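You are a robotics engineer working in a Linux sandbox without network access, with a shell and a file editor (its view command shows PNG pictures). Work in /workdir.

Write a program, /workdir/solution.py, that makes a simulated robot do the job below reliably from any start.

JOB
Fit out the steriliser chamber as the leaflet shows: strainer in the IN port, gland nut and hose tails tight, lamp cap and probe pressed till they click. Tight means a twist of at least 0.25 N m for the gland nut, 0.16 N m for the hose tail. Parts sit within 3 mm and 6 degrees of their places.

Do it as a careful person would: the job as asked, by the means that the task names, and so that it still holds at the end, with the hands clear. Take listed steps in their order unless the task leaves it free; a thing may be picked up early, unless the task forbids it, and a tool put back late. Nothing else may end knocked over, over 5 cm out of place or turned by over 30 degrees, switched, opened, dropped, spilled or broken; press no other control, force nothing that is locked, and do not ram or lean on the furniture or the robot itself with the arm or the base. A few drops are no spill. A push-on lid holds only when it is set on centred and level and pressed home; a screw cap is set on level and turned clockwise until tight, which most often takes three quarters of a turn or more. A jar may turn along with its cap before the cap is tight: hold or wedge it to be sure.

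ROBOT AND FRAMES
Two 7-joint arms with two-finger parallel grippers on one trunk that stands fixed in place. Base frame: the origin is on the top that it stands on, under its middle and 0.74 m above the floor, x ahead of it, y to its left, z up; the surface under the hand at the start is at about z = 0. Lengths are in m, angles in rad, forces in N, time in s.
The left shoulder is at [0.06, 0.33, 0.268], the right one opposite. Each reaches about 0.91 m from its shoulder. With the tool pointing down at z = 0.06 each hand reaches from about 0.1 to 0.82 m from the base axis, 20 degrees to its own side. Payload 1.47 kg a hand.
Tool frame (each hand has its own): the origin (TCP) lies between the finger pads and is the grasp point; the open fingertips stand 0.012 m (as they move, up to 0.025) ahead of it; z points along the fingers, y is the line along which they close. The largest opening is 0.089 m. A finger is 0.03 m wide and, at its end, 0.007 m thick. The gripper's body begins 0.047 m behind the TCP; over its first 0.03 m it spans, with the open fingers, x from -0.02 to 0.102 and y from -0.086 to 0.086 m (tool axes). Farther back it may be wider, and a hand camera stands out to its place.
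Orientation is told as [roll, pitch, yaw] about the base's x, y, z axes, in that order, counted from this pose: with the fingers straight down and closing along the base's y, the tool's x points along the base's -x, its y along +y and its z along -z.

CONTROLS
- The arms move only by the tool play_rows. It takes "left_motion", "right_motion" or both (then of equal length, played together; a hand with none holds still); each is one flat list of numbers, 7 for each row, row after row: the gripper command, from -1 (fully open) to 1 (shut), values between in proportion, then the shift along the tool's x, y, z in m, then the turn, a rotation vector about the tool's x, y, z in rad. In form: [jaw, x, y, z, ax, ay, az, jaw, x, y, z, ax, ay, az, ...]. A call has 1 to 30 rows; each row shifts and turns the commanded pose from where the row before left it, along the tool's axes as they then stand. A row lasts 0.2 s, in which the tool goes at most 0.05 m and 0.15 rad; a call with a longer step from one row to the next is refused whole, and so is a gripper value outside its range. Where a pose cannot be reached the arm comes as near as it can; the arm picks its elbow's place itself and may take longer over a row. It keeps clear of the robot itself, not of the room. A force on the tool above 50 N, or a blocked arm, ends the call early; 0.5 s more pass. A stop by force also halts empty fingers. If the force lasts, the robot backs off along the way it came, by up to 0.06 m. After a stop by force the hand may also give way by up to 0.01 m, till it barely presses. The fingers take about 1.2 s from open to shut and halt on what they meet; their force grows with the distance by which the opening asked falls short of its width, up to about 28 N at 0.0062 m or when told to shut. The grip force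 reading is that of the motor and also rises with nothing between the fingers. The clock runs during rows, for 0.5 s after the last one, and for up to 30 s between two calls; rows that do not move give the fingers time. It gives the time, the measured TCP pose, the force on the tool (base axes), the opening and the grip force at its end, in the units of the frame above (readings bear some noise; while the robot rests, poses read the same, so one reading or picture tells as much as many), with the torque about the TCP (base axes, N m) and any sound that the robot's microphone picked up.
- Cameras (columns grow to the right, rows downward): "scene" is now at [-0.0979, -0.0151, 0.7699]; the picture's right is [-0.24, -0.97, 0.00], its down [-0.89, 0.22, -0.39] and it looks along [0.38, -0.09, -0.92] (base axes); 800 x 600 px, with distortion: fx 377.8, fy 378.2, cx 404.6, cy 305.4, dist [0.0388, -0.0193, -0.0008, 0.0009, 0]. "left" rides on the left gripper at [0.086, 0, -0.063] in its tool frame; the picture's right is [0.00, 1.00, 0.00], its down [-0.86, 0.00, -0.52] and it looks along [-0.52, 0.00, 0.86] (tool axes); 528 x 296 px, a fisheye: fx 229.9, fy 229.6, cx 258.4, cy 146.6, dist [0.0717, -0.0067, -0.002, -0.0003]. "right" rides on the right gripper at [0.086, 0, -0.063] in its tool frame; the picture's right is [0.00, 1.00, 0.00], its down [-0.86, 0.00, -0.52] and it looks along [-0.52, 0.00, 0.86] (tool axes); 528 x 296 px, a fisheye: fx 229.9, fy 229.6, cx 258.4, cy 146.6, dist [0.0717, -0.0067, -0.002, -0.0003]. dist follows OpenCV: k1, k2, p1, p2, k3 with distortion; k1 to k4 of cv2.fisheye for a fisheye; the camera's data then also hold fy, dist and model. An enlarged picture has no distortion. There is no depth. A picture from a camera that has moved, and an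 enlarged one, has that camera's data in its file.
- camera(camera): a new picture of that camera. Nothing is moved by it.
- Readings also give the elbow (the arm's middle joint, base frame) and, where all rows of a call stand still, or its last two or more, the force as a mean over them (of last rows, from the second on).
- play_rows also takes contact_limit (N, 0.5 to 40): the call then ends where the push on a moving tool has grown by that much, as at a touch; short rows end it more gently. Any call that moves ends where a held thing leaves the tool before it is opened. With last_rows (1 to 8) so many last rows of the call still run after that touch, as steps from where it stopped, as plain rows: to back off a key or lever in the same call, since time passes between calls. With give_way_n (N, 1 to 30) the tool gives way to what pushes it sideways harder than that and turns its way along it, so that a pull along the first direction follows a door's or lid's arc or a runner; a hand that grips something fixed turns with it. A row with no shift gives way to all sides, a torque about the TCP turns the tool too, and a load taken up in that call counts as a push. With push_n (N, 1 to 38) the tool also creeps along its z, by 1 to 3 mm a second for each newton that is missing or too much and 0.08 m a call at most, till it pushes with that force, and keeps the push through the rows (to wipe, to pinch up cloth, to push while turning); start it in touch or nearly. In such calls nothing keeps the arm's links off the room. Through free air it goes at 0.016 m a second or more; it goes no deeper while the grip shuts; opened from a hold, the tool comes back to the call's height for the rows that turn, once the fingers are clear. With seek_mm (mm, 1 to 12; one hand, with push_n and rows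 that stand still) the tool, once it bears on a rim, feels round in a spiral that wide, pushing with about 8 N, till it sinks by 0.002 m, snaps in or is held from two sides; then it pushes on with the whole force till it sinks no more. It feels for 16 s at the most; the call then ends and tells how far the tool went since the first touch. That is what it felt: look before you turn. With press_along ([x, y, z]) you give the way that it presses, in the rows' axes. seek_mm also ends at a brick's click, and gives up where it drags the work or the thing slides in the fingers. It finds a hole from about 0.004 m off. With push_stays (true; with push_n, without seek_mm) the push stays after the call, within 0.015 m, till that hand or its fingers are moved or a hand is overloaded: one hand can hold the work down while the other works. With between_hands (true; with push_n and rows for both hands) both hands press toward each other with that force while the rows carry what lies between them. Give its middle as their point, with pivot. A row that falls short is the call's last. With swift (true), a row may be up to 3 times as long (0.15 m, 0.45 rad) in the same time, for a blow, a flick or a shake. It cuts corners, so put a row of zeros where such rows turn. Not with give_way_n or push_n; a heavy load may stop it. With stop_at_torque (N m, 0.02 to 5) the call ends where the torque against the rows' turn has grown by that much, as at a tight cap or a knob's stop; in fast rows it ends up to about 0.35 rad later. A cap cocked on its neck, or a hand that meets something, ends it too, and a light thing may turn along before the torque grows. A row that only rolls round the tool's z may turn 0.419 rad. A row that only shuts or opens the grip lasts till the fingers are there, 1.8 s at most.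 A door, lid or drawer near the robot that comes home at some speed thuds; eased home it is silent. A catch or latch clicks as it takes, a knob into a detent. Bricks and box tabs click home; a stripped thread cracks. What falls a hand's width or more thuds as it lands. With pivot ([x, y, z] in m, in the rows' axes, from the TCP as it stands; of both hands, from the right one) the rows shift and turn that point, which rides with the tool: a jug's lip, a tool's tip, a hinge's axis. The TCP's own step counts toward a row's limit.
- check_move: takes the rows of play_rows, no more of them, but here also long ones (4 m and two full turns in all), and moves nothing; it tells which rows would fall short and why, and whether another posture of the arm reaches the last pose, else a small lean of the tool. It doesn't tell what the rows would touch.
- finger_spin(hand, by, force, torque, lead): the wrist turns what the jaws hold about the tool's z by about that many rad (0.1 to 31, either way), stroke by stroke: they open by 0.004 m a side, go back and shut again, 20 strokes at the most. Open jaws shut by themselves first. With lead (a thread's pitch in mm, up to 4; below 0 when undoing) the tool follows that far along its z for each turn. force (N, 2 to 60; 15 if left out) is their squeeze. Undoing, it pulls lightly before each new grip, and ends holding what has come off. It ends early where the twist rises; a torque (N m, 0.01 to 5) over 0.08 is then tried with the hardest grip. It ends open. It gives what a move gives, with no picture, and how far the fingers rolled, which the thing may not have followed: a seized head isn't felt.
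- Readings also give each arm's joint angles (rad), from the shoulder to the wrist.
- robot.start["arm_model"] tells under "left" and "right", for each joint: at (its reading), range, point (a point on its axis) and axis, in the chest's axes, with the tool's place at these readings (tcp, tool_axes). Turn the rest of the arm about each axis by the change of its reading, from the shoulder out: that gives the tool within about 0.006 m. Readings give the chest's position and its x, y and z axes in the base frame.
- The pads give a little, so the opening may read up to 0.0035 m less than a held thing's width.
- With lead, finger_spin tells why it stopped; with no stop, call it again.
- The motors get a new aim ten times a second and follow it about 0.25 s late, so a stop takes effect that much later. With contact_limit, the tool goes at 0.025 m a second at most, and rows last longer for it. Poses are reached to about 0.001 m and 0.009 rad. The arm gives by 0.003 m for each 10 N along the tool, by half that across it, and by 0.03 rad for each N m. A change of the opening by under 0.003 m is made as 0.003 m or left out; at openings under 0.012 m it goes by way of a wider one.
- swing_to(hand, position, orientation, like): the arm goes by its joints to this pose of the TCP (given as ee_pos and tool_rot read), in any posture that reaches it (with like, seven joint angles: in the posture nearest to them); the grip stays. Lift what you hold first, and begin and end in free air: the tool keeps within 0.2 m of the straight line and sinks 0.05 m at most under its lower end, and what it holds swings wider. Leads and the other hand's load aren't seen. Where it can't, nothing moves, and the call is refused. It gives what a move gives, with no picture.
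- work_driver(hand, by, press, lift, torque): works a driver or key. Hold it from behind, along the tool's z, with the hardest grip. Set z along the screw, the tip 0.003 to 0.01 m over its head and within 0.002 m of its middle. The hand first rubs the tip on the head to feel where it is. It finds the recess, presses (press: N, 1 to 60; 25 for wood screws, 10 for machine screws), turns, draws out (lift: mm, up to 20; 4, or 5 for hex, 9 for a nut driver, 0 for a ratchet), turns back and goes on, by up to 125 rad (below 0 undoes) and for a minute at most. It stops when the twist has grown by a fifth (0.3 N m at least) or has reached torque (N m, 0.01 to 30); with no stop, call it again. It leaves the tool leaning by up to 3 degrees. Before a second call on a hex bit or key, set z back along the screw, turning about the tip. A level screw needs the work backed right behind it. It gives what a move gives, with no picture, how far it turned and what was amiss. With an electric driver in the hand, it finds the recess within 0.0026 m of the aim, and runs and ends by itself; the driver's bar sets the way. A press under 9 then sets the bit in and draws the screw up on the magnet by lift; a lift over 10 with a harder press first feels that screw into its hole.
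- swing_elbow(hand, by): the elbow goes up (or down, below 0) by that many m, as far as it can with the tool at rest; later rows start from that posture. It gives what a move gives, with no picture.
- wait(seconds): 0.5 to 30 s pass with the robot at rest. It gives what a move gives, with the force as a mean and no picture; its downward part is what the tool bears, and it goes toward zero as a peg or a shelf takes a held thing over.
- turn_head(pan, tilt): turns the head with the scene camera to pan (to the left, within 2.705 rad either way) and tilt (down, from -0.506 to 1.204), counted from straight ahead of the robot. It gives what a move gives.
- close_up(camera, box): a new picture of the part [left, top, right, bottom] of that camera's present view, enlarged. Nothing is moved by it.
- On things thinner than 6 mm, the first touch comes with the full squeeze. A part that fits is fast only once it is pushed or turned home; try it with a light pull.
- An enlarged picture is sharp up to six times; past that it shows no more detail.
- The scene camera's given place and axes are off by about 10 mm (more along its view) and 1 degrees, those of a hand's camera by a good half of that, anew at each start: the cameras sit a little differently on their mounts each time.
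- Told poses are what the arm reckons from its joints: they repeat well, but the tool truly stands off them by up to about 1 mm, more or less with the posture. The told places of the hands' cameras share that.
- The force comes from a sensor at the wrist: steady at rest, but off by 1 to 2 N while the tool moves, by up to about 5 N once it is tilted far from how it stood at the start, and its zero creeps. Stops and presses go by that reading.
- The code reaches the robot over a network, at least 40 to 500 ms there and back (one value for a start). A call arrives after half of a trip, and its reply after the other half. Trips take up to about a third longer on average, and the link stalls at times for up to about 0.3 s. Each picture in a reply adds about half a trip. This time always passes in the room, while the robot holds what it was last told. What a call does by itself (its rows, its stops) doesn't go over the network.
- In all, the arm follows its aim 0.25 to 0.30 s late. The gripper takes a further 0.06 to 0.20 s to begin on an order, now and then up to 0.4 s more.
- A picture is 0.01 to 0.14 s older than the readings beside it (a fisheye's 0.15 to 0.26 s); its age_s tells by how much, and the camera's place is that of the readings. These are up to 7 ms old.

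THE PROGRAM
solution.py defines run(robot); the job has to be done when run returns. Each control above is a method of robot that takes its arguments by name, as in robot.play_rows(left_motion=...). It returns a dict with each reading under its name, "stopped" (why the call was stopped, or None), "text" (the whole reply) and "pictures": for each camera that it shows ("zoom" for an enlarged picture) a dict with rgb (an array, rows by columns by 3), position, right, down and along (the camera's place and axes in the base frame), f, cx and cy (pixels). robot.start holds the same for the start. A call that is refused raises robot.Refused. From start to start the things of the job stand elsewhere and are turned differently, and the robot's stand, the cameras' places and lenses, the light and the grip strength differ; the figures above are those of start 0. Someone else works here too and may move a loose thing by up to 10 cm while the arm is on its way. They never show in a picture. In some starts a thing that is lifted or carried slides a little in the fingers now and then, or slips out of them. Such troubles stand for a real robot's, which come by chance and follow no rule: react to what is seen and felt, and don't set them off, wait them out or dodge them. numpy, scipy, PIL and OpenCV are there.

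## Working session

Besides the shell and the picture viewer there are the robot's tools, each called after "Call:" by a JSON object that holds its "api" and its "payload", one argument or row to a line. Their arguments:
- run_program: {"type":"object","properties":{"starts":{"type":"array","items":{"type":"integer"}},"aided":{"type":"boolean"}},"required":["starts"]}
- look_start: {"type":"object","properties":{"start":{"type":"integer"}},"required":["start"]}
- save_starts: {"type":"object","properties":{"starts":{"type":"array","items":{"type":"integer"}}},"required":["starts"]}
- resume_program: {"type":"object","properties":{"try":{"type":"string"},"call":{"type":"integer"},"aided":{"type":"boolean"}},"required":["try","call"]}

Start 0 reads:
time: 0.0
left_ee_pos: [0.3622, 0.1498, 0.36]
left_tool_rot: [0.0, 0.002, 0.0]
left_contact_force: [0.0, 0.0, 0.0]
left_wrist_torque: [0.0, 0.0, 0.0]
left_grip_width: 0.0888
left_finger_force: 0.1
left_joint angles: [1.065, -0.466, -0.396, 2.066, -0.175, 1.511, -2.424]
left_elbow: [0.0351, 0.4169, 0.552]
right_ee_pos: [0.3654, -0.1412, 0.3273]
right_tool_rot: [0.0, 0.0, -0.002]
right_contact_force: [0.0, 0.0, 0.0]
right_wrist_torque: [0.0, 0.0, 0.0]
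right_grip_width: 0.0888
right_finger_force: 0.1
right_joint angles: [1.07, -0.45, -0.408, 2.15, -0.176, 1.412, -2.414]
right_elbow: [0.038, -0.4139, 0.5531]
chest position: [0.0, 0.0001, 0.268]
chest axes: [[1.0, -0.0002, 0.0], [0.0002, 1.0, 0.0], [0.0, 0.0, 1.0]]
head pan, tilt: [-0.239, 1.171]
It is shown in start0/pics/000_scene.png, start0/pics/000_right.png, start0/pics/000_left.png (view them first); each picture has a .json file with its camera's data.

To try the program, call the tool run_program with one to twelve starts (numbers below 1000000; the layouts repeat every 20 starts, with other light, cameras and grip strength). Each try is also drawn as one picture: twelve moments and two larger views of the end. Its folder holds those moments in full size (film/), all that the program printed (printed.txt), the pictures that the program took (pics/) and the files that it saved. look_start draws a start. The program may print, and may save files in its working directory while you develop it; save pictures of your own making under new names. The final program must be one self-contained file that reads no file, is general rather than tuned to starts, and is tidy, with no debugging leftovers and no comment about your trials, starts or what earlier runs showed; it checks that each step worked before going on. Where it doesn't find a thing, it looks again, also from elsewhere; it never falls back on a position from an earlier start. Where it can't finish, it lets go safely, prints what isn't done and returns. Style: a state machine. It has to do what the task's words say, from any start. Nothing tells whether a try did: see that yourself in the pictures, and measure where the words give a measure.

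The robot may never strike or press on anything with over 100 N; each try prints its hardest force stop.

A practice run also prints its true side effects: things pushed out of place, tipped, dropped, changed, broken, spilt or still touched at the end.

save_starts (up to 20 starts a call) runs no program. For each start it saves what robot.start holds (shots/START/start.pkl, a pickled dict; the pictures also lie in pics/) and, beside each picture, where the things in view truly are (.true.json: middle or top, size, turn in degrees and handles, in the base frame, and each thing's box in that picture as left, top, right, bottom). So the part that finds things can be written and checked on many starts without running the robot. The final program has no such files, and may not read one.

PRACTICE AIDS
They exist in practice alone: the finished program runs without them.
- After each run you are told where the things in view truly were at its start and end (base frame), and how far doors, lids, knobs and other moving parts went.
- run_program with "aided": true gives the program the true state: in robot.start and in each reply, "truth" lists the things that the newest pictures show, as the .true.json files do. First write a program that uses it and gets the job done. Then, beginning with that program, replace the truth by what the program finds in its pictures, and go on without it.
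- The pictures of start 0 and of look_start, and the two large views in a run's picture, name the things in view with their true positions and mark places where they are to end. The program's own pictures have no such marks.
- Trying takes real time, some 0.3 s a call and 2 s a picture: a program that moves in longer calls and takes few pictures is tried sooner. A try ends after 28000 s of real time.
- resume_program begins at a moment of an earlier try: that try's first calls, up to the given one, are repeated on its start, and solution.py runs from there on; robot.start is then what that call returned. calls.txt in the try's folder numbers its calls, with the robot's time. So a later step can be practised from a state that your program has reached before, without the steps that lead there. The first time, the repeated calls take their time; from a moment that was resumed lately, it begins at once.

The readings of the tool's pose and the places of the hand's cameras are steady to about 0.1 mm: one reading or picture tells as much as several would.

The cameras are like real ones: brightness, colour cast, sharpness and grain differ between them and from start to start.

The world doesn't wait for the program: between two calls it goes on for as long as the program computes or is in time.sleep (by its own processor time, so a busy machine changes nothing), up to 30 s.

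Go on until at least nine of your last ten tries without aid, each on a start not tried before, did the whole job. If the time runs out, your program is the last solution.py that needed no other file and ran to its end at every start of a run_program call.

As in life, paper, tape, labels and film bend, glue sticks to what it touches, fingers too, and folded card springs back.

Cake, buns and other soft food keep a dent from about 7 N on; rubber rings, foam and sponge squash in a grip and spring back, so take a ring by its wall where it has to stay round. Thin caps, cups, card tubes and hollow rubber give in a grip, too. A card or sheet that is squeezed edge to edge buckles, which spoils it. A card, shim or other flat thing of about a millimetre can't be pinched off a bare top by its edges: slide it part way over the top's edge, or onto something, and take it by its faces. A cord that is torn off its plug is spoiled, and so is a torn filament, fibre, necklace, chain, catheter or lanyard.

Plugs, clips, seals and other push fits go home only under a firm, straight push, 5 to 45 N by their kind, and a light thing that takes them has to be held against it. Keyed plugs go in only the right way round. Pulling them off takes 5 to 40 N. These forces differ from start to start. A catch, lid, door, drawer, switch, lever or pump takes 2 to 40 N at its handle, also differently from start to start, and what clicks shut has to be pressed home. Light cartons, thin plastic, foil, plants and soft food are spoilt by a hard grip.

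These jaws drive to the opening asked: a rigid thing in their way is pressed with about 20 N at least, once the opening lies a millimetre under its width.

```bash
cd /workdir; ls -laR . | head -50; cat start0/pics/*.json; python3 -c "import sys,cv2,numpy,scipy;print(sys.version,cv2.__version__,numpy.__version__,scipy.__version__)"; nproc; free -g
```

```text
.:
total 16
drwxr-xr-x  4 agent agent 4096 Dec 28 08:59 .
drwxr-xr-x 22 root  root  4096 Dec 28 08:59 ..
drwxr-xr-x  2 agent agent 4096 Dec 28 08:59 pics
drwxr-xr-x  3 agent agent 4096 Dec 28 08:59 start0

./pics:
total 8
drwxr-xr-x 2 agent agent 4096 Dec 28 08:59 .
drwxr-xr-x 4 agent agent 4096 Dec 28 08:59 ..

./start0:
total 12
drwxr-xr-x 3 agent agent 4096 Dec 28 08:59 .
drwxr-xr-x 4 agent agent 4096 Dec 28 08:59 ..
drwxr-xr-x 2 agent agent 4096 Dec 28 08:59 pics

./start0/pics:
total 1184
drwxr-xr-x 2 agent agent   4096 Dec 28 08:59 .
drwxr-xr-x 3 agent agent   4096 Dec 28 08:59 ..
-rw-r--r-- 1 agent agent    272 Jan  1  1970 000_left.json
-rw-r--r-- 1 agent agent 245774 Jan  1  1970 000_left.png
-rw-r--r-- 1 agent agent    272 Jan  1  1970 000_right.json
-rw-r--r-- 1 agent agent 237753 Jan  1  1970 000_right.png
-rw-r--r-- 1 agent agent    279 Jan  1  1970 000_scene.json
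-rw-r--r-- 1 agent agent 697112 Jan  1  1970 000_scene.png
{"position": [0.2761, 0.1486, 0.4231], "right": [-0.0014, 1.0, 0.0002], "down": [0.8562, 0.0011, 0.5168], "along": [0.5168, 0.0008, -0.8562], "f": 229.9, "cx": 258.4, "cy": 146.6, "fy": 229.6, "dist": [0.0717, -0.0067, -0.002, -0.0003], "model": "fisheye", "age_s": 0.167}{"position": [0.279, -0.1429, 0.3907], "right": [0.0013, 1.0, -0.0006], "down": [0.8554, -0.0008, 0.518], "along": [0.518, -0.0012, -0.8554], "f": 229.9, "cx": 258.4, "cy": 146.6, "fy": 229.6, "dist": [0.0717, -0.0067, -0.002, -0.0003], "model": "fisheye", "age_s": 0.217}{"position": [-0.0979, -0.0151, 0.7699], "right": [-0.237, -0.9715, 0.0], "down": [-0.8948, 0.2183, -0.3893], "along": [0.3782, -0.0923, -0.9211], "f": 377.8, "cx": 404.6, "cy": 305.4, "fy": 378.2, "dist": [0.0388, -0.0193, -0.0008, 0.0009, 0], "model": "radial", "age_s": 0.018}3.13.15 (main, Aug  5 2026, 12:25:43) [GCC 15.3.0] 4.12.0 2.3.5 1.16.1
2
               total        used        free      shared  buff/cache   available
Mem:               3           0           3           0           0           3
Swap:              0           0           0
```

View /workdir/start0/pics/000_scene.png

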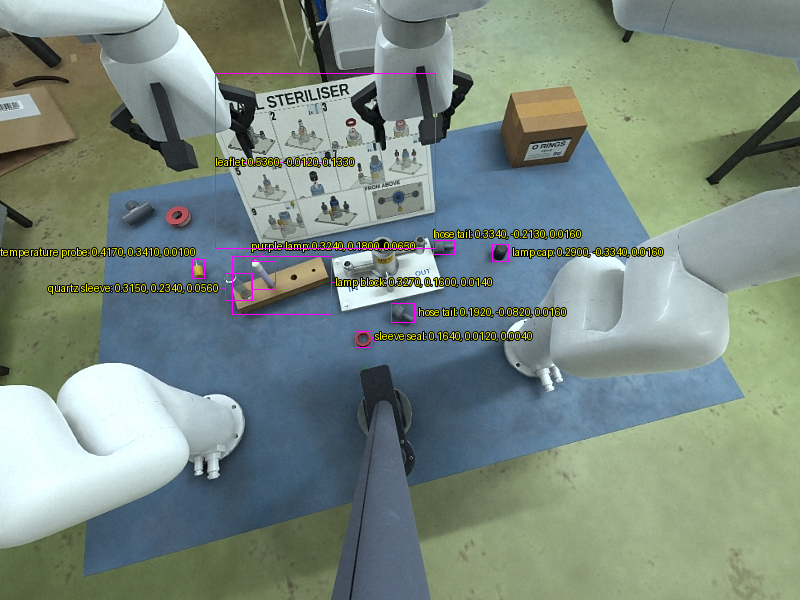

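View /workdir/start0/pics/000_left.png

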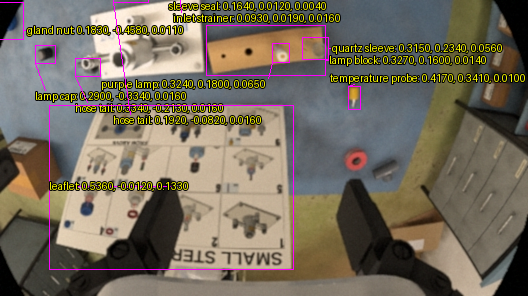

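View /workdir/start0/pics/000_right.png

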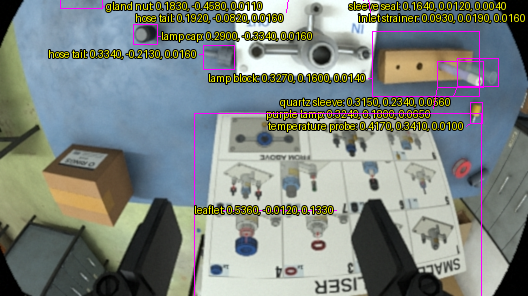

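Call:
{"api": "save_starts", "payload": {
  "starts": [0,1,2,3,4,5,6,7,8,9,10,11,12,13,14,15,16,17,18,19]
}}

```text
shots/0: start.pkl, pics/000_scene.true.json, pics/000_right.true.json, pics/000_left.true.json
shots/1: start.pkl, pics/000_scene.true.json, pics/000_right.true.json, pics/000_left.true.json
shots/2: start.pkl, pics/000_scene.true.json, pics/000_right.true.json, pics/000_left.true.json
shots/3: start.pkl, pics/000_scene.true.json, pics/000_right.true.json, pics/000_left.true.json
shots/4: start.pkl, pics/000_scene.true.json, pics/000_right.true.json, pics/000_left.true.json
shots/5: start.pkl, pics/000_scene.true.json, pics/000_right.true.json, pics/000_left.true.json
shots/6: start.pkl, pics/000_scene.true.json, pics/000_right.true.json, pics/000_left.true.json
shots/7: start.pkl, pics/000_scene.true.json, pics/000_right.true.json, pics/000_left.true.json
shots/8: start.pkl, pics/000_scene.true.json, pics/000_right.true.json, pics/000_left.true.json
shots/9: start.pkl, pics/000_scene.true.json, pics/000_right.true.json, pics/000_left.true.json
shots/10: start.pkl, pics/000_scene.true.json, pics/000_right.true.json, pics/000_left.true.json
shots/11: start.pkl, pics/000_scene.true.json, pics/000_right.true.json, pics/000_left.true.json
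shots/12: start.pkl, pics/000_scene.true.json, pics/000_right.true.json, pics/000_left.true.json
shots/13: start.pkl, pics/000_scene.true.json, pics/000_right.true.json, pics/000_left.true.json
shots/14: start.pkl, pics/000_scene.true.json, pics/000_right.true.json, pics/000_left.true.json
shots/15: start.pkl, pics/000_scene.true.json, pics/000_right.true.json, pics/000_left.true.json
shots/16: start.pkl, pics/000_scene.true.json, pics/000_right.true.json, pics/000_left.true.json
shots/17: start.pkl, pics/000_scene.true.json, pics/000_right.true.json, pics/000_left.true.json
shots/18: start.pkl, pics/000_scene.true.json, pics/000_right.true.json, pics/000_left.true.json
shots/19: start.pkl, pics/000_scene.true.json, pics/000_right.true.json, pics/000_left.true.json
```

```bash
cd /workdir; ls -R shots/0; cat shots/0/pics/000_scene.true.json; echo; cat shots/0/pics/000_left.true.json; echo; python3 -c "
import pickle
d=pickle.load(open('shots/0/start.pkl','rb'))
for k,v in d.items():
    if k=='pictures':
        for c,p in v.items(): print(c,{a:(b.shape if a=='rgb' else b) for a,b in p.items()})
    else: print(k,repr(v))
"
```

```text
shots/0:
pics
start.pkl

shots/0/pics:
000_left.json
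000_left.png
000_left.true.json
000_right.json
000_right.png
000_right.true.json
000_scene.json
000_scene.png
000_scene.true.json
{"time_s": 0.0, "things": [{"name": "quartz sleeve", "centre": [0.315, 0.234, 0.056], "size": [0.022, 0.022, 0.1], "yaw": -81.0, "tilt": 0, "foot_top_z": [0.006, 0.106], "box": [225, 273, 252, 300]}, {"name": "sleeve seal", "centre": [0.164, 0.012, 0.004], "size": [0.033, 0.033, 0.008], "yaw": -90.0, "tilt": 0, "foot_top_z": [0.0, 0.008], "box": [355, 331, 371, 347]}, {"name": "purple lamp", "centre": [0.324, 0.18, 0.065], "size": [0.015, 0.015, 0.119], "yaw": -81.0, "tilt": 0, "foot_top_z": [0.006, 0.125], "box": [251, 261, 275, 289]}, {"name": "inlet strainer", "centre": [0.093, 0.019, 0.016], "size": [0.012, 0.012, 0.032], "yaw": 146.0, "tilt": 0, "foot_top_z": [0.0, 0.032]}, {"name": "gland nut", "centre": [0.183, -0.458, 0.011], "size": [0.05, 0.05, 0.022], "yaw": 147.0, "tilt": 0, "foot_top_z": [0.0, 0.022]}, {"name": "lamp cap", "centre": [0.29, -0.334, 0.016], "size": [0.028, 0.028, 0.031], "yaw": 112.0, "tilt": 0, "foot_top_z": [0.0, 0.031], "box": [492, 244, 508, 261]}, {"name": "hose tail", "centre": [0.334, -0.213, 0.016], "size": [0.032, 0.032, 0.046], "yaw": -102.0, "tilt": 90, "foot_top_z": [0.0, 0.032], "box": [433, 240, 454, 254]}, {"name": "hose tail", "centre": [0.192, -0.082, 0.016], "size": [0.032, 0.032, 0.046], "yaw": -137.0, "tilt": 90, "foot_top_z": [0.0, 0.032], "box": [391, 303, 414, 322]}, {"name": "temperature probe", "centre": [0.417, 0.341, 0.01], "size": [0.019, 0.019, 0.045], "yaw": 9.0, "tilt": 90, "foot_top_z": [0.0, 0.019], "box": [192, 259, 204, 278]}, {"name": "leaflet", "centre": [0.536, -0.012, 0.133], "size": [0.42, 0.193, 0.265], "yaw": -90.0, "tilt": 0, "foot_top_z": [0.0, 0.265], "box": [215, 73, 435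, 248]}, {"name": "lamp block", "centre": [0.327, 0.16, 0.014], "size": [0.2, 0.056, 0.028], "yaw": -81.0, "tilt": 0, "foot_top_z": [0.0, 0.028], "box": [232, 256, 331, 314]}]}
{"time_s": 0.0, "things": [{"name": "quartz sleeve", "centre": [0.315, 0.234, 0.056], "size": [0.022, 0.022, 0.1], "yaw": -81.0, "tilt": 0, "foot_top_z": [0.006, 0.106], "box": [302, 37, 328, 59]}, {"name": "sleeve seal", "centre": [0.164, 0.012, 0.004], "size": [0.033, 0.033, 0.008], "yaw": -90.0, "tilt": 0, "foot_top_z": [0.0, 0.008], "box": [169, -50, 192, -28]}, {"name": "purple lamp", "centre": [0.324, 0.18, 0.065], "size": [0.015, 0.015, 0.119], "yaw": -81.0, "tilt": 0, "foot_top_z": [0.006, 0.125], "box": [272, 43, 289, 62]}, {"name": "inlet strainer", "centre": [0.093, 0.019, 0.016], "size": [0.012, 0.012, 0.032], "yaw": 146.0, "tilt": 0, "foot_top_z": [0.0, 0.032], "box": [173, -87, 190, -72]}, {"name": "gland nut", "centre": [0.183, -0.458, 0.011], "size": [0.05, 0.05, 0.022], "yaw": 147.0, "tilt": 0, "foot_top_z": [0.0, 0.022], "box": [-6, 2, 23, 39]}, {"name": "lamp cap", "centre": [0.29, -0.334, 0.016], "size": [0.028, 0.028, 0.031], "yaw": 112.0, "tilt": 0, "foot_top_z": [0.0, 0.031], "box": [35, 45, 55, 63]}, {"name": "hose tail", "centre": [0.334, -0.213, 0.016], "size": [0.032, 0.032, 0.046], "yaw": -102.0, "tilt": 90, "foot_top_z": [0.0, 0.032], "box": [75, 58, 100, 76]}, {"name": "hose tail", "centre": [0.192, -0.082, 0.016], "size": [0.032, 0.032, 0.046], "yaw": -137.0, "tilt": 90, "foot_top_z": [0.0, 0.032], "box": [113, -32, 148, 2]}, {"name": "temperature probe", "centre": [0.417, 0.341, 0.01], "size": [0.019, 0.019, 0.045], "yaw": 9.0, "tilt": 90, "foot_top_z": [0.0, 0.019], "box": [348, 86, 360, 109]}, {"name": "leaflet", "centre": [0.536, -0.012, 0.133], "size": [0.42, 0.193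, 0.265], "yaw": -90.0, "tilt": 0, "foot_top_z": [0.0, 0.265], "box": [49, 105, 293, 269]}, {"name": "lamp block", "centre": [0.327, 0.16, 0.014], "size": [0.2, 0.056, 0.028], "yaw": -81.0, "tilt": 0, "foot_top_z": [0.0, 0.028], "box": [206, 25, 325, 75]}]}
stopped None
text 'time: 0.0\nleft_ee_pos: [0.3622, 0.1498, 0.36]\nleft_tool_rot: [0.0, 0.002, 0.0]\nleft_contact_force: [0.0, 0.0, 0.0]\nleft_wrist_torque: [0.0, 0.0, 0.0]\nleft_grip_width: 0.0888\nleft_finger_force: 0.1\nleft_joint angles: [1.065, -0.466, -0.396, 2.066, -0.175, 1.511, -2.424]\nleft_elbow: [0.0351, 0.4169, 0.552]\nright_ee_pos: [0.3654, -0.1412, 0.3273]\nright_tool_rot: [0.0, 0.0, -0.002]\nright_contact_force: [0.0, 0.0, 0.0]\nright_wrist_torque: [0.0, 0.0, 0.0]\nright_grip_width: 0.0888\nright_finger_force: 0.1\nright_joint angles: [1.07, -0.45, -0.408, 2.15, -0.176, 1.412, -2.414]\nright_elbow: [0.038, -0.4139, 0.5531]\nchest position: [0.0, 0.0001, 0.268]\nchest axes: [[1.0, -0.0002, 0.0], [0.0002, 1.0, 0.0], [0.0, 0.0, 1.0]]\nhead pan, tilt: [-0.239, 1.171]'
time 0.0
left_ee_pos [0.3622, 0.1498, 0.36]
left_tool_rot [0.0, 0.002, 0.0]
left_contact_force [0.0, 0.0, 0.0]
left_wrist_torque [0.0, 0.0, 0.0]
left_grip_width 0.0888
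left_finger_force 0.1
left_joint angles [1.065, -0.466, -0.396, 2.066, -0.175, 1.511, -2.424]
left_elbow [0.0351, 0.4169, 0.552]
right_ee_pos [0.3654, -0.1412, 0.3273]
right_tool_rot [0.0, 0.0, -0.002]
right_contact_force [0.0, 0.0, 0.0]
right_wrist_torque [0.0, 0.0, 0.0]
right_grip_width 0.0888
right_finger_force 0.1
right_joint angles [1.07, -0.45, -0.408, 2.15, -0.176, 1.412, -2.414]
right_elbow [0.038, -0.4139, 0.5531]
chest position [0.0, 0.0001, 0.268]
chest axes [[1.0, -0.0002, 0.0], [0.0002, 1.0, 0.0], [0.0, 0.0, 1.0]]
head pan, tilt [-0.239, 1.171]
scene {'position': array([-0.0979, -0.0151,  0.7699]), 'right': array([-0.237 , -0.9715,  0.    ]), 'down': array([-0.8948,  0.2183, -0.3893]), 'along': array([ 0.3782, -0.0923, -0.9211]), 'f': 377.8, 'cx': 404.6, 'cy': 305.4, 'fy': 378.2, 'dist': array([ 0.0388, -0.0193, -0.0008,  0.0009,  0.    ]), 'model': 'radial', 'age_s': 0.018, 'rgb': (600, 800, 3)}
right {'position': array([ 0.279 , -0.1429,  0.3907]), 'right': array([ 1.3e-03,  1.0e+00, -6.0e-04]), 'down': array([ 8.554e-01, -8.000e-04,  5.180e-01]), 'along': array([ 0.518 , -0.0012, -0.8554]), 'f': 229.9, 'cx': 258.4, 'cy': 146.6, 'fy': 229.6, 'dist': array([ 0.0717, -0.0067, -0.002 , -0.0003]), 'model': 'fisheye', 'age_s': 0.217, 'rgb': (296, 528, 3)}
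left {'position': array([0.2761, 0.1486, 0.4231]), 'right': array([-1.4e-03,  1.0e+00,  2.0e-04]), 'down': array([0.8562, 0.0011, 0.5168]), 'along': array([ 5.168e-01,  8.000e-04, -8.562e-01]), 'f': 229.9, 'cx': 258.4, 'cy': 146.6, 'fy': 229.6, 'dist': array([ 0.0717, -0.0067, -0.002 , -0.0003]), 'model': 'fisheye', 'age_s': 0.167, 'rgb': (296, 528, 3)}
arm_model {'left': {'at': [1.06395, -0.46548, -0.39706, 2.06647, -0.17401, 1.51111, -2.42444], 'range': [[-3.05433, 3.05433], [-2.02458, 2.05949], [-3.05433, 3.05433], [-0.05236, 3.15905], [-3.05433, 3.05433], [-1.65806, 3.10669], [-3.05433, 3.05433]], 'point': [[0.06, 0.33, 0.0], [0.06, 0.33, 0.0], [-0.0038, 0.445, 0.2619], [0.0349, 0.417, 0.2836], [0.3051, 0.1997, 0.3389], [0.3051, 0.1997, 0.3389], [0.3623, 0.1498, 0.2418]], 'axis': [[0.0, 0.0, -1.0], [0.8743, 0.4854, 0.0], [0.2179, -0.3924, -0.8936], [0.6385, 0.7498, -0.1736], [-0.7529, 0.6553, 0.0609], [0.6565, 0.7543, -0.0007], [0.0015, -0.0004, 1.0]], 'slides': [False, False, False, False, False, False, False], 'tcp': [0.3621, 0.1499, 0.092], 'tool_axes': [[-1.0, -0.001, 0.0015], [-0.001, 1.0, 0.0004], [-0.0015, 0.0004, -1.0]]}, 'right': {'at': [1.07041, -0.45064, -0.40893, 2.1499, -0.17628, 1.41267, -2.41344], 'range': [[-3.05433, 3.05433], [-2.02458, 2.05949], [-3.05433, 3.05433], [-0.05236, 3.15905], [-3.05433, 3.05433], [-1.65806, 3.10669], [-3.05433, 3.05433]], 'point': [[0.06, -0.33, 0.0], [0.06, -0.33, 0.0], [-0.0012, -0.442, 0.2638], [0.0379, -0.4139, 0.2848], [0.3087, -0.1914, 0.306], [0.3087, -0.1914, 0.306], [0.3655, -0.141, 0.2089]], 'axis': [[0.0, 0.0, 1.0], [-0.8774, 0.4798, 0.0], [-0.209, -0.3822, 0.9002], [-0.6333, 0.7542, 0.1732], [0.738, 0.656, -0.1581], [-0.6644, 0.7474, 0.0], [-0.0005, -0.0004, -1.0]], 'slides': [False, False, False, False, False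, False, False], 'tcp': [0.3654, -0.141, 0.0591], 'tool_axes': [[-1.0, 0.0015, 0.0005], [0.0015, 1.0, -0.0004], [-0.0005, -0.0004, -1.0]]}}
```

```bash
cd /workdir; python3 -c "
import json,pickle
for s in range(20):
    seen={}
    for c in ['scene','left','right']:
        for t in json.load(open(f'shots/{s}/pics/000_{c}.true.json'))['things']:
            seen[(t['name'],tuple(t['centre']))]=t
    d=pickle.load(open(f'shots/{s}/start.pkl','rb'))
    print('--',s,d['left_ee_pos'],d['right_ee_pos'],d['head pan, tilt'],d['pictures']['scene']['position'])
    for k,t in seen.items(): print('  ',t['name'],t['centre'],t['size'],t['yaw'],t['tilt'],{a:b for a,b in t.items() if a not in ('name','centre','size','yaw','tilt','box','foot_top_z')} or '')
"
```

```text
-- 0 [0.3622, 0.1498, 0.36] [0.3654, -0.1412, 0.3273] [-0.239, 1.171] [-0.0979 -0.0151  0.7699]
   quartz sleeve [0.315, 0.234, 0.056] [0.022, 0.022, 0.1] -81.0 0 
   sleeve seal [0.164, 0.012, 0.004] [0.033, 0.033, 0.008] -90.0 0 
   purple lamp [0.324, 0.18, 0.065] [0.015, 0.015, 0.119] -81.0 0 
   inlet strainer [0.093, 0.019, 0.016] [0.012, 0.012, 0.032] 146.0 0 
   gland nut [0.183, -0.458, 0.011] [0.05, 0.05, 0.022] 147.0 0 
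   lamp cap [0.29, -0.334, 0.016] [0.028, 0.028, 0.031] 112.0 0 
   hose tail [0.334, -0.213, 0.016] [0.032, 0.032, 0.046] -102.0 90 
   hose tail [0.192, -0.082, 0.016] [0.032, 0.032, 0.046] -137.0 90 
   temperature probe [0.417, 0.341, 0.01] [0.019, 0.019, 0.045] 9.0 90 
   leaflet [0.536, -0.012, 0.133] [0.42, 0.193, 0.265] -90.0 0 
   lamp block [0.327, 0.16, 0.014] [0.2, 0.056, 0.028] -81.0 0 
-- 1 [0.3583, 0.1584, 0.3432] [0.3693, -0.1307, 0.3025] [-0.079, 1.143] [-0.0938 -0.0052  0.7718]
   quartz sleeve [0.375, 0.306, 0.056] [0.022, 0.022, 0.1] -107.0 0 
   sleeve seal [0.199, -0.053, 0.004] [0.033, 0.033, 0.008] -15.0 0 
   purple lamp [0.359, 0.254, 0.065] [0.015, 0.015, 0.119] -107.0 0 
   inlet strainer [0.216, 0.127, 0.016] [0.012, 0.012, 0.032] 122.0 0 
   gland nut [0.38, -0.275, 0.011] [0.05, 0.05, 0.022] -50.0 0 
   lamp cap [0.442, -0.189, 0.016] [0.028, 0.028, 0.031] 148.0 0 
   hose tail [0.079, -0.086, 0.016] [0.032, 0.032, 0.046] -119.0 90 
   hose tail [0.315, -0.36, 0.016] [0.032, 0.032, 0.046] -166.0 90 
   temperature probe [0.218, 0.01, 0.01] [0.019, 0.019, 0.045] 10.0 90 
   lamp block [0.353, 0.235, 0.014] [0.2, 0.056, 0.028] -107.0 0 
   leaflet [0.598, 0.039, 0.133] [0.42, 0.193, 0.265] -87.0 0 
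-- 2 [0.4183, 0.1983, 0.3106] [0.3828, -0.0828, 0.356] [-0.002, 1.215] [-9.990e-02 -1.000e-04  7.672e-01]
   quartz sleeve [0.299, 0.241, 0.056] [0.022, 0.022, 0.1] -113.0 0 
   sleeve seal [0.092, -0.051, 0.004] [0.033, 0.033, 0.008] -86.0 0 
   purple lamp [0.277, 0.19, 0.065] [0.015, 0.015, 0.119] -113.0 0 
   inlet strainer [0.173, 0.113, 0.016] [0.012, 0.012, 0.032] -166.0 0 
   gland nut [0.261, -0.225, 0.011] [0.05, 0.05, 0.022] -98.0 0 
   lamp cap [0.168, -0.143, 0.016] [0.028, 0.028, 0.031] 165.0 0 
   hose tail [0.03, -0.093, 0.016] [0.032, 0.032, 0.046] -32.0 90 
   hose tail [0.292, -0.332, 0.016] [0.032, 0.032, 0.046] -22.0 90 
   temperature probe [0.12, 0.121, 0.01] [0.019, 0.019, 0.045] -81.0 90 
   leaflet [0.469, 0.029, 0.133] [0.42, 0.193, 0.265] -87.0 0 
   lamp block [0.27, 0.172, 0.014] [0.2, 0.056, 0.028] -113.0 0 
   thread tape [0.52, 0.38, 0.008] [0.052, 0.049, 0.016] -90.0 0 
   pipe tee [0.558, 0.474, 0.013] [0.064, 0.046, 0.027] -60.0 0 
-- 3 [0.3503, 0.1751, 0.387] [0.3702, -0.1272, 0.3781] [-0.169, 1.114] [-0.0921 -0.0116  0.7737]
   quartz sleeve [0.417, 0.253, 0.056] [0.022, 0.022, 0.1] -115.0 0 
   sleeve seal [0.468, 0.026, 0.004] [0.033, 0.033, 0.008] 119.0 0 
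   purple lamp [0.394, 0.203, 0.065] [0.015, 0.015, 0.119] -115.0 0 
   inlet strainer [0.471, -0.057, 0.016] [0.012, 0.012, 0.032] -139.0 0 
   gland nut [0.249, -0.166, 0.011] [0.05, 0.05, 0.022] -81.0 0 
   lamp cap [0.32, -0.424, 0.016] [0.028, 0.028, 0.031] 112.0 0 
   hose tail [0.305, -0.249, 0.016] [0.032, 0.032, 0.046] -58.0 90 
   hose tail [0.402, -0.324, 0.016] [0.032, 0.032, 0.046] -119.0 90 
   temperature probe [0.153, 0.035, 0.01] [0.019, 0.019, 0.045] -173.0 90 
   lamp block [0.386, 0.185, 0.014] [0.2, 0.056, 0.028] -115.0 0 
   leaflet [0.614, -0.089, 0.133] [0.42, 0.193, 0.265] -87.0 0 
-- 4 [0.3829, 0.0824, 0.3886] [0.3792, -0.2661, 0.3159] [-0.26, 1.089] [-0.0915 -0.0181  0.7754]
   quartz sleeve [0.36, 0.215, 0.056] [0.022, 0.022, 0.1] -90.0 0 
   sleeve seal [0.244, -0.139, 0.004] [0.033, 0.033, 0.008] -137.0 0 
   purple lamp [0.36, 0.16, 0.065] [0.015, 0.015, 0.119] -90.0 0 
   inlet strainer [0.281, 0.196, 0.016] [0.012, 0.012, 0.032] 111.0 0 
   gland nut [0.263, -0.339, 0.011] [0.05, 0.05, 0.022] -161.0 0 
   lamp cap [0.189, -0.394, 0.016] [0.028, 0.028, 0.031] -172.0 0 
   hose tail [0.411, -0.368, 0.016] [0.032, 0.032, 0.046] 131.0 90 
   hose tail [0.44, -0.077, 0.016] [0.032, 0.032, 0.046] 77.0 90 
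   temperature probe [0.191, 0.074, 0.01] [0.019, 0.019, 0.045] 149.0 90 
   lamp block [0.36, 0.14, 0.014] [0.2, 0.056, 0.028] -90.0 0 
   leaflet [0.595, -0.043, 0.133] [0.42, 0.193, 0.265] -93.0 0 
-- 5 [0.3875, 0.0576, 0.3259] [0.1286, -0.725, 0.3253] [-0.382, 1.117] [-0.0963 -0.0255  0.7736]
   quartz sleeve [0.194, 0.188, 0.056] [0.022, 0.022, 0.1] -55.0 0 
   sleeve seal [0.334, -0.496, 0.004] [0.033, 0.033, 0.008] 28.0 0 
   purple lamp [0.225, 0.143, 0.065] [0.015, 0.015, 0.119] -55.0 0 
   inlet strainer [0.166, -0.022, 0.016] [0.012, 0.012, 0.032] 2.0 0 
   gland nut [0.332, -0.324, 0.011] [0.05, 0.05, 0.022] -142.0 0 
   lamp cap [0.172, -0.518, 0.016] [0.028, 0.028, 0.031] -30.0 0 
   hose tail [0.181, -0.452, 0.016] [0.032, 0.032, 0.046] 56.0 90 
   hose tail [0.212, -0.332, 0.016] [0.032, 0.032, 0.046] -39.0 90 
   temperature probe [0.354, 0.036, 0.01] [0.019, 0.019, 0.045] -104.0 90 
   lamp block [0.237, 0.127, 0.014] [0.2, 0.056, 0.028] -55.0 0 
   leaflet [0.555, -0.24, 0.133] [0.42, 0.193, 0.265] -93.0 0 
   thread tape [0.57, 0.28, 0.008] [0.052, 0.049, 0.016] -90.0 0 
-- 6 [0.3385, 0.1965, 0.3597] [0.3753, -0.1127, 0.3387] [-0.087, 1.089] [-0.0895 -0.0061  0.7754]
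   quartz sleeve [0.354, 0.326, 0.056] [0.022, 0.022, 0.1] -99.0 0 
   sleeve seal [0.225, -0.236, 0.004] [0.033, 0.033, 0.008] 173.0 0 
   purple lamp [0.345, 0.272, 0.065] [0.015, 0.015, 0.119] -99.0 0 
   inlet strainer [0.32, 0.394, 0.016] [0.012, 0.012, 0.032] 119.0 0 
   gland nut [0.241, -0.32, 0.011] [0.05, 0.05, 0.022] -165.0 0 
   lamp cap [0.151, -0.384, 0.016] [0.028, 0.028, 0.031] -144.0 0 
   hose tail [0.048, -0.139, 0.016] [0.032, 0.032, 0.046] 27.0 90 
   hose tail [0.406, -0.202, 0.016] [0.032, 0.032, 0.046] -78.0 90 
   temperature probe [0.21, 0.166, 0.01] [0.019, 0.019, 0.045] 114.0 90 
   leaflet [0.557, -0.077, 0.133] [0.42, 0.193, 0.265] -87.0 0 
   lamp block [0.342, 0.252, 0.014] [0.2, 0.056, 0.028] -99.0 0 
-- 7 [0.3717, 0.1226, 0.3084] [0.3596, -0.1551, 0.3559] [-0.253, 1.098] [-0.0921 -0.0175  0.7749]
   quartz sleeve [0.213, 0.226, 0.056] [0.022, 0.022, 0.1] -114.0 0 
   sleeve seal [0.172, -0.288, 0.004] [0.033, 0.033, 0.008] -62.0 0 
   purple lamp [0.191, 0.176, 0.065] [0.015, 0.015, 0.119] -114.0 0 
   inlet strainer [0.383, 0.079, 0.016] [0.012, 0.012, 0.032] 64.0 0 
   gland nut [0.321, -0.513, 0.011] [0.05, 0.05, 0.022] 24.0 0 
   lamp cap [0.118, -0.43, 0.016] [0.028, 0.028, 0.031] 34.0 0 
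   hose tail [0.271, -0.257, 0.016] [0.032, 0.032, 0.046] -173.0 90 
   hose tail [0.163, -0.16, 0.016] [0.032, 0.032, 0.046] -85.0 90 
   temperature probe [0.338, 0.264, 0.01] [0.019, 0.019, 0.045] -82.0 90 
   leaflet [0.531, -0.084, 0.133] [0.42, 0.193, 0.265] -98.0 0 
   lamp block [0.183, 0.157, 0.014] [0.2, 0.056, 0.028] -114.0 0 
   thread tape [0.57, 0.38, 0.008] [0.052, 0.049, 0.016] -90.0 0 
-- 8 [0.3719, 0.1221, 0.3242] [0.3546, -0.1659, 0.3792] [-0.234, 1.084] [-0.0907 -0.0165  0.7758]
   quartz sleeve [0.36, 0.262, 0.056] [0.022, 0.022, 0.1] -83.0 0 
   sleeve seal [0.169, -0.3, 0.004] [0.033, 0.033, 0.008] 54.0 0 
   purple lamp [0.367, 0.208, 0.065] [0.015, 0.015, 0.119] -83.0 0 
   inlet strainer [0.221, -0.093, 0.016] [0.012, 0.012, 0.032] 134.0 0 
   gland nut [0.117, -0.209, 0.011] [0.05, 0.05, 0.022] -179.0 0 
   lamp cap [0.379, -0.461, 0.016] [0.028, 0.028, 0.031] 150.0 0 
   hose tail [0.434, -0.31, 0.016] [0.032, 0.032, 0.046] -58.0 90 
   hose tail [0.344, -0.573, 0.016] [0.032, 0.032, 0.046] 80.0 90 
   temperature probe [0.239, 0.08, 0.01] [0.019, 0.019, 0.045] 111.0 90 
   lamp block [0.369, 0.188, 0.014] [0.2, 0.056, 0.028] -83.0 0 
   leaflet [0.618, -0.114, 0.133] [0.42, 0.193, 0.265] -89.0 0 
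-- 9 [0.3198, 0.0271, 0.3724] [0.243, -0.6857, 0.2844] [-0.616, 0.916] [-0.0917 -0.0484  0.7888]
   quartz sleeve [0.289, 0.122, 0.056] [0.022, 0.022, 0.1] -73.0 0 
   sleeve seal [0.513, -0.497, 0.004] [0.033, 0.033, 0.008] -111.0 0 
   purple lamp [0.306, 0.069, 0.065] [0.015, 0.015, 0.119] -73.0 0 
   inlet strainer [0.483, 0.014, 0.016] [0.012, 0.012, 0.032] 44.0 0 
   gland nut [0.408, -0.318, 0.011] [0.05, 0.05, 0.022] -38.0 0 
   lamp cap [0.347, -0.601, 0.016] [0.028, 0.028, 0.031] -106.0 0 
   hose tail [0.162, -0.211, 0.016] [0.032, 0.032, 0.046] 111.0 90 
   hose tail [0.246, -0.327, 0.016] [0.032, 0.032, 0.046] 135.0 90 
   temperature probe [0.26, -0.121, 0.01] [0.019, 0.019, 0.045] 43.0 90 
   lamp block [0.311, 0.05, 0.014] [0.2, 0.056, 0.028] -73.0 0 
-- 10 [0.3601, 0.3749, 0.3182] [0.3902, 0.0317, 0.3108] [0.183, 1.112] [-0.0922  0.0126  0.7739]
   quartz sleeve [0.349, 0.443, 0.056] [0.022, 0.022, 0.1] -108.0 0 
   sleeve seal [0.442, 0.124, 0.004] [0.033, 0.033, 0.008] -141.0 0 
   purple lamp [0.333, 0.391, 0.065] [0.015, 0.015, 0.119] -108.0 0 
   inlet strainer [0.512, 0.267, 0.016] [0.012, 0.012, 0.032] -73.0 0 
   gland nut [0.121, -0.194, 0.011] [0.05, 0.05, 0.022] 34.0 0 
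   lamp cap [0.241, -0.328, 0.016] [0.028, 0.028, 0.031] -47.0 0 
   hose tail [0.137, -0.084, 0.016] [0.032, 0.032, 0.046] -68.0 90 
   hose tail [0.28, -0.08, 0.016] [0.032, 0.032, 0.046] -39.0 90 
   temperature probe [0.19, 0.101, 0.01] [0.019, 0.019, 0.045] -30.0 90 
   leaflet [0.59, -0.02, 0.133] [0.42, 0.193, 0.265] -89.0 0 
   lamp block [0.326, 0.372, 0.014] [0.2, 0.056, 0.028] -108.0 0 
   thread tape [0.62, 0.53, 0.008] [0.052, 0.049, 0.016] -90.0 0 
-- 11 [0.3253, 0.2181, 0.3664] [0.3844, -0.0792, 0.2961] [-0.052, 1.115] [-0.0914 -0.0036  0.7736]
   quartz sleeve [0.271, 0.258, 0.056] [0.022, 0.022, 0.1] -82.0 0 
   sleeve seal [0.15, -0.288, 0.004] [0.033, 0.033, 0.008] 170.0 0 
   purple lamp [0.279, 0.204, 0.065] [0.015, 0.015, 0.119] -82.0 0 
   inlet strainer [0.201, 0.021, 0.016] [0.012, 0.012, 0.032] 118.0 0 
   gland nut [0.398, -0.102, 0.011] [0.05, 0.05, 0.022] -74.0 0 
   lamp cap [0.392, -0.387, 0.016] [0.028, 0.028, 0.031] 35.0 0 
   hose tail [0.215, -0.065, 0.016] [0.032, 0.032, 0.046] -105.0 90 
   hose tail [0.219, -0.182, 0.016] [0.032, 0.032, 0.046] -90.0 90 
   temperature probe [0.4, 0.099, 0.01] [0.019, 0.019, 0.045] -9.0 90 
   leaflet [0.557, -0.061, 0.133] [0.42, 0.193, 0.265] -94.0 0 
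   lamp block [0.281, 0.184, 0.014] [0.2, 0.056, 0.028] -82.0 0 
   thread tape [0.57, 0.33, 0.008] [0.052, 0.049, 0.016] -90.0 0 
-- 12 [0.3902, 0.0326, 0.2984] [0.3524, -0.2992, 0.3547] [-0.33, 1.068] [-0.0914 -0.0235  0.7769]
   quartz sleeve [0.382, 0.191, 0.056] [0.022, 0.022, 0.1] -122.0 0 
   sleeve seal [0.202, -0.309, 0.004] [0.033, 0.033, 0.008] -149.0 0 
   purple lamp [0.353, 0.144, 0.065] [0.015, 0.015, 0.119] -122.0 0 
   inlet strainer [0.51, 0.077, 0.016] [0.012, 0.012, 0.032] 27.0 0 
   gland nut [0.435, -0.293, 0.011] [0.05, 0.05, 0.022] -110.0 0 
   lamp cap [0.329, -0.249, 0.016] [0.028, 0.028, 0.031] 43.0 0 
   hose tail [0.354, -0.582, 0.016] [0.032, 0.032, 0.046] -159.0 90 
   hose tail [0.136, -0.458, 0.016] [0.032, 0.032, 0.046] -156.0 90 
   temperature probe [0.162, -0.16, 0.01] [0.019, 0.019, 0.045] 158.0 90 
   lamp block [0.342, 0.127, 0.014] [0.2, 0.056, 0.028] -122.0 0 
   leaflet [0.614, -0.184, 0.133] [0.42, 0.193, 0.265] -90.0 0 
-- 13 [0.3499, 0.1756, 0.3251] [0.3742, -0.1147, 0.353] [-0.134, 1.061] [-0.0876 -0.0098  0.7775]
   quartz sleeve [0.268, 0.218, 0.056] [0.022, 0.022, 0.1] -94.0 0 
   sleeve seal [0.52, -0.35, 0.004] [0.033, 0.033, 0.008] 60.0 0 
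   purple lamp [0.263, 0.163, 0.065] [0.015, 0.015, 0.119] -94.0 0 
   inlet strainer [0.471, -0.082, 0.016] [0.012, 0.012, 0.032] -105.0 0 
   gland nut [0.285, -0.411, 0.011] [0.05, 0.05, 0.022] 58.0 0 
   lamp cap [0.308, -0.338, 0.016] [0.028, 0.028, 0.031] -117.0 0 
   hose tail [0.206, -0.052, 0.016] [0.032, 0.032, 0.046] 49.0 90 
   hose tail [0.433, -0.21, 0.016] [0.032, 0.032, 0.046] 62.0 90 
   temperature probe [0.56, 0.239, 0.01] [0.019, 0.019, 0.045] 164.0 90 
   lamp block [0.262, 0.143, 0.014] [0.2, 0.056, 0.028] -94.0 0 
   leaflet [0.594, -0.08, 0.133] [0.42, 0.193, 0.265] -89.0 0 
-- 14 [0.5043, 0.3956, 0.3055] [0.3845, -0.0735, 0.2828] [0.03, 1.124] [-0.0922  0.0021  0.773 ]
   quartz sleeve [0.342, 0.267, 0.056] [0.022, 0.022, 0.1] -81.0 0 
   sleeve seal [0.206, -0.312, 0.004] [0.033, 0.033, 0.008] 164.0 0 
   purple lamp [0.351, 0.213, 0.065] [0.015, 0.015, 0.119] -81.0 0 
   inlet strainer [0.163, 0.21, 0.016] [0.012, 0.012, 0.032] 50.0 0 
   gland nut [0.156, -0.106, 0.011] [0.05, 0.05, 0.022] -87.0 0 
   lamp cap [0.375, -0.338, 0.016] [0.028, 0.028, 0.031] 154.0 0 
   hose tail [0.146, 0.048, 0.016] [0.032, 0.032, 0.046] 123.0 90 
   hose tail [0.396, -0.098, 0.016] [0.032, 0.032, 0.046] -59.0 90 
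   temperature probe [0.267, 0.102, 0.01] [0.019, 0.019, 0.045] 134.0 90 
   leaflet [0.545, -0.069, 0.133] [0.42, 0.193, 0.265] -91.0 0 
   thread tape [0.57, 0.38, 0.008] [0.052, 0.049, 0.016] -90.0 0 
   pipe tee [0.608, 0.474, 0.013] [0.064, 0.046, 0.027] -60.0 0 
   lamp block [0.355, 0.193, 0.014] [0.2, 0.056, 0.028] -81.0 0 
-- 15 [0.3188, 0.2274, 0.3851] [0.3839, -0.0781, 0.3703] [-0.124, 1.045] [-0.0863 -0.0092  0.7786]
   quartz sleeve [0.422, 0.292, 0.056] [0.022, 0.022, 0.1] -101.0 0 
   sleeve seal [0.455, -0.017, 0.004] [0.033, 0.033, 0.008] 69.0 0 
   purple lamp [0.411, 0.238, 0.065] [0.015, 0.015, 0.119] -101.0 0 
   inlet strainer [0.273, 0.072, 0.016] [0.012, 0.012, 0.032] 110.0 0 
   gland nut [0.199, -0.316, 0.011] [0.05, 0.05, 0.022] -112.0 0 
   lamp cap [0.317, -0.166, 0.016] [0.028, 0.028, 0.031] 26.0 0 
   hose tail [0.418, -0.156, 0.016] [0.032, 0.032, 0.046] 44.0 90 
   hose tail [0.325, -0.277, 0.016] [0.032, 0.032, 0.046] -22.0 90 
   temperature probe [0.542, 0.26, 0.01] [0.019, 0.019, 0.045] 95.0 90 
   leaflet [0.603, -0.079, 0.133] [0.42, 0.193, 0.265] -87.0 0 
   lamp block [0.407, 0.219, 0.014] [0.2, 0.056, 0.028] -101.0 0 
-- 16 [0.3918, 0.2464, 0.3602] [0.3846, -0.0732, 0.3734] [0.0, 1.101] [-9.020e-02 -1.000e-04  7.746e-01]
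   quartz sleeve [0.315, 0.351, 0.056] [0.022, 0.022, 0.1] -119.0 0 
   sleeve seal [0.162, -0.149, 0.004] [0.033, 0.033, 0.008] 4.0 0 
   purple lamp [0.288, 0.302, 0.065] [0.015, 0.015, 0.119] -119.0 0 
   inlet strainer [0.452, 0.238, 0.016] [0.012, 0.012, 0.032] -50.0 0 
   gland nut [0.173, -0.28, 0.011] [0.05, 0.05, 0.022] 115.0 0 
   lamp cap [0.429, -0.06, 0.016] [0.028, 0.028, 0.031] -109.0 0 
   hose tail [0.344, -0.078, 0.016] [0.032, 0.032, 0.046] -98.0 90 
   hose tail [0.277, -0.193, 0.016] [0.032, 0.032, 0.046] -179.0 90 
   temperature probe [0.236, 0.04, 0.01] [0.019, 0.019, 0.045] -57.0 90 
   lamp block [0.279, 0.285, 0.014] [0.2, 0.056, 0.028] -119.0 0 
   leaflet [0.606, 0.038, 0.133] [0.42, 0.193, 0.265] -87.0 0 
-- 17 [0.3828, 0.0825, 0.3859] [0.3794, -0.2643, 0.2888] [-0.38, 1.1] [-0.0951 -0.026   0.7746]
   quartz sleeve [0.319, 0.15, 0.056] [0.022, 0.022, 0.1] -67.0 0 
   sleeve seal [0.443, -0.49, 0.004] [0.033, 0.033, 0.008] -150.0 0 
   purple lamp [0.34, 0.099, 0.065] [0.015, 0.015, 0.119] -67.0 0 
   inlet strainer [0.167, -0.023, 0.016] [0.012, 0.012, 0.032] 21.0 0 
   gland nut [0.328, -0.379, 0.011] [0.05, 0.05, 0.022] 80.0 0 
   lamp cap [0.097, -0.219, 0.016] [0.028, 0.028, 0.031] 75.0 0 
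   hose tail [0.165, -0.176, 0.016] [0.032, 0.032, 0.046] -105.0 90 
   hose tail [0.262, -0.57, 0.016] [0.032, 0.032, 0.046] -34.0 90 
   temperature probe [0.167, 0.156, 0.01] [0.019, 0.019, 0.045] 113.0 90 
   leaflet [0.567, -0.108, 0.133] [0.42, 0.193, 0.265] -92.0 0 
   lamp block [0.348, 0.081, 0.014] [0.2, 0.056, 0.028] -67.0 0 
-- 18 [0.3523, 0.3001, 0.3316] [0.379, -0.0992, 0.3136] [0.25, 1.161] [-0.0971  0.0161  0.7707]
   quartz sleeve [0.316, 0.413, 0.056] [0.022, 0.022, 0.1] -82.0 0 
   sleeve seal [0.243, 0.196, 0.004] [0.033, 0.033, 0.008] -147.0 0 
   purple lamp [0.324, 0.358, 0.065] [0.015, 0.015, 0.119] -82.0 0 
   inlet strainer [0.274, 0.29, 0.016] [0.012, 0.012, 0.032] -65.0 0 
   gland nut [0.381, -0.169, 0.011] [0.05, 0.05, 0.022] -178.0 0 
   lamp cap [0.09, -0.112, 0.016] [0.028, 0.028, 0.031] 30.0 0 
   hose tail [0.159, -0.107, 0.016] [0.032, 0.032, 0.046] -23.0 90 
   hose tail [0.209, -0.255, 0.016] [0.032, 0.032, 0.046] 75.0 90 
   temperature probe [0.253, -0.124, 0.01] [0.019, 0.019, 0.045] 171.0 90 
   lamp block [0.326, 0.338, 0.014] [0.2, 0.056, 0.028] -82.0 0 
   leaflet [0.516, 0.134, 0.133] [0.42, 0.193, 0.265] -87.0 0 
   thread tape [0.57, 0.48, 0.008] [0.052, 0.049, 0.016] -90.0 0 
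-- 19 [0.3191, -0.0292, 0.3709] [0.4354, -0.4769, 0.3051] [-0.48, 1.086] [-0.0968 -0.0329  0.7758]
   quartz sleeve [0.343, 0.123, 0.056] [0.022, 0.022, 0.1] -103.0 0 
   sleeve seal [0.227, -0.046, 0.004] [0.033, 0.033, 0.008] 10.0 0 
   purple lamp [0.331, 0.069, 0.065] [0.015, 0.015, 0.119] -103.0 0 
   inlet strainer [0.252, -0.111, 0.016] [0.012, 0.012, 0.032] -89.0 0 
   gland nut [0.186, -0.535, 0.011] [0.05, 0.05, 0.022] -7.0 0 
   lamp cap [0.317, -0.477, 0.016] [0.028, 0.028, 0.031] -132.0 0 
   hose tail [0.151, -0.119, 0.016] [0.032, 0.032, 0.046] 14.0 90 
   hose tail [0.266, -0.19, 0.016] [0.032, 0.032, 0.046] 150.0 90 
   temperature probe [0.438, -0.182, 0.009] [0.019, 0.019, 0.045] 14.0 90 
   leaflet [0.607, -0.265, 0.133] [0.42, 0.193, 0.265] -88.0 0 
   parts box [0.63, -0.63, 0.058] [0.15, 0.13, 0.115] -96.0 0 
   lamp block [0.326, 0.049, 0.014] [0.2, 0.056, 0.028] -103.0 0 
```

```bash
cd /workdir; cat > solution.py <<'EOF'
import numpy as np
from PIL import Image
def run(robot):
    print([k for k in dir(robot) if not k.startswith('_')])
    print(robot.start.get('truth'))
    r=robot.play_rows(left_motion=[-1,0.01,0.04,0,0,0,0]*7, right_motion=[-1,0.01,-0.04,0,0,0,0]*7)
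    print({k:v for k,v in r.items() if k!='pictures'})
    print(r['pictures'].keys())
    r=robot.camera(camera='scene')
    print({k:v for k,v in r.items() if k!='pictures'})
    for i,box in enumerate([[210,60,450,240],[215,75,335,165],[320,70,440,160],[225,150,345,240],[320,140,440,230],[320,220,460,325],[210,235,340,330]]):
        r=robot.close_up(camera='scene',box=box)
        z=r['pictures']['zoom']
        print({k:(v.shape if k=='rgb' else v) for k,v in z.items()})
        print(r['text'])
    r=robot.close_up(camera='left',box=[0,0,264,148])
    z=r['pictures']['zoom']
    print({k:(v.shape if k=='rgb' else v) for k,v in z.items()})
EOF
```

```text
(no output)
```

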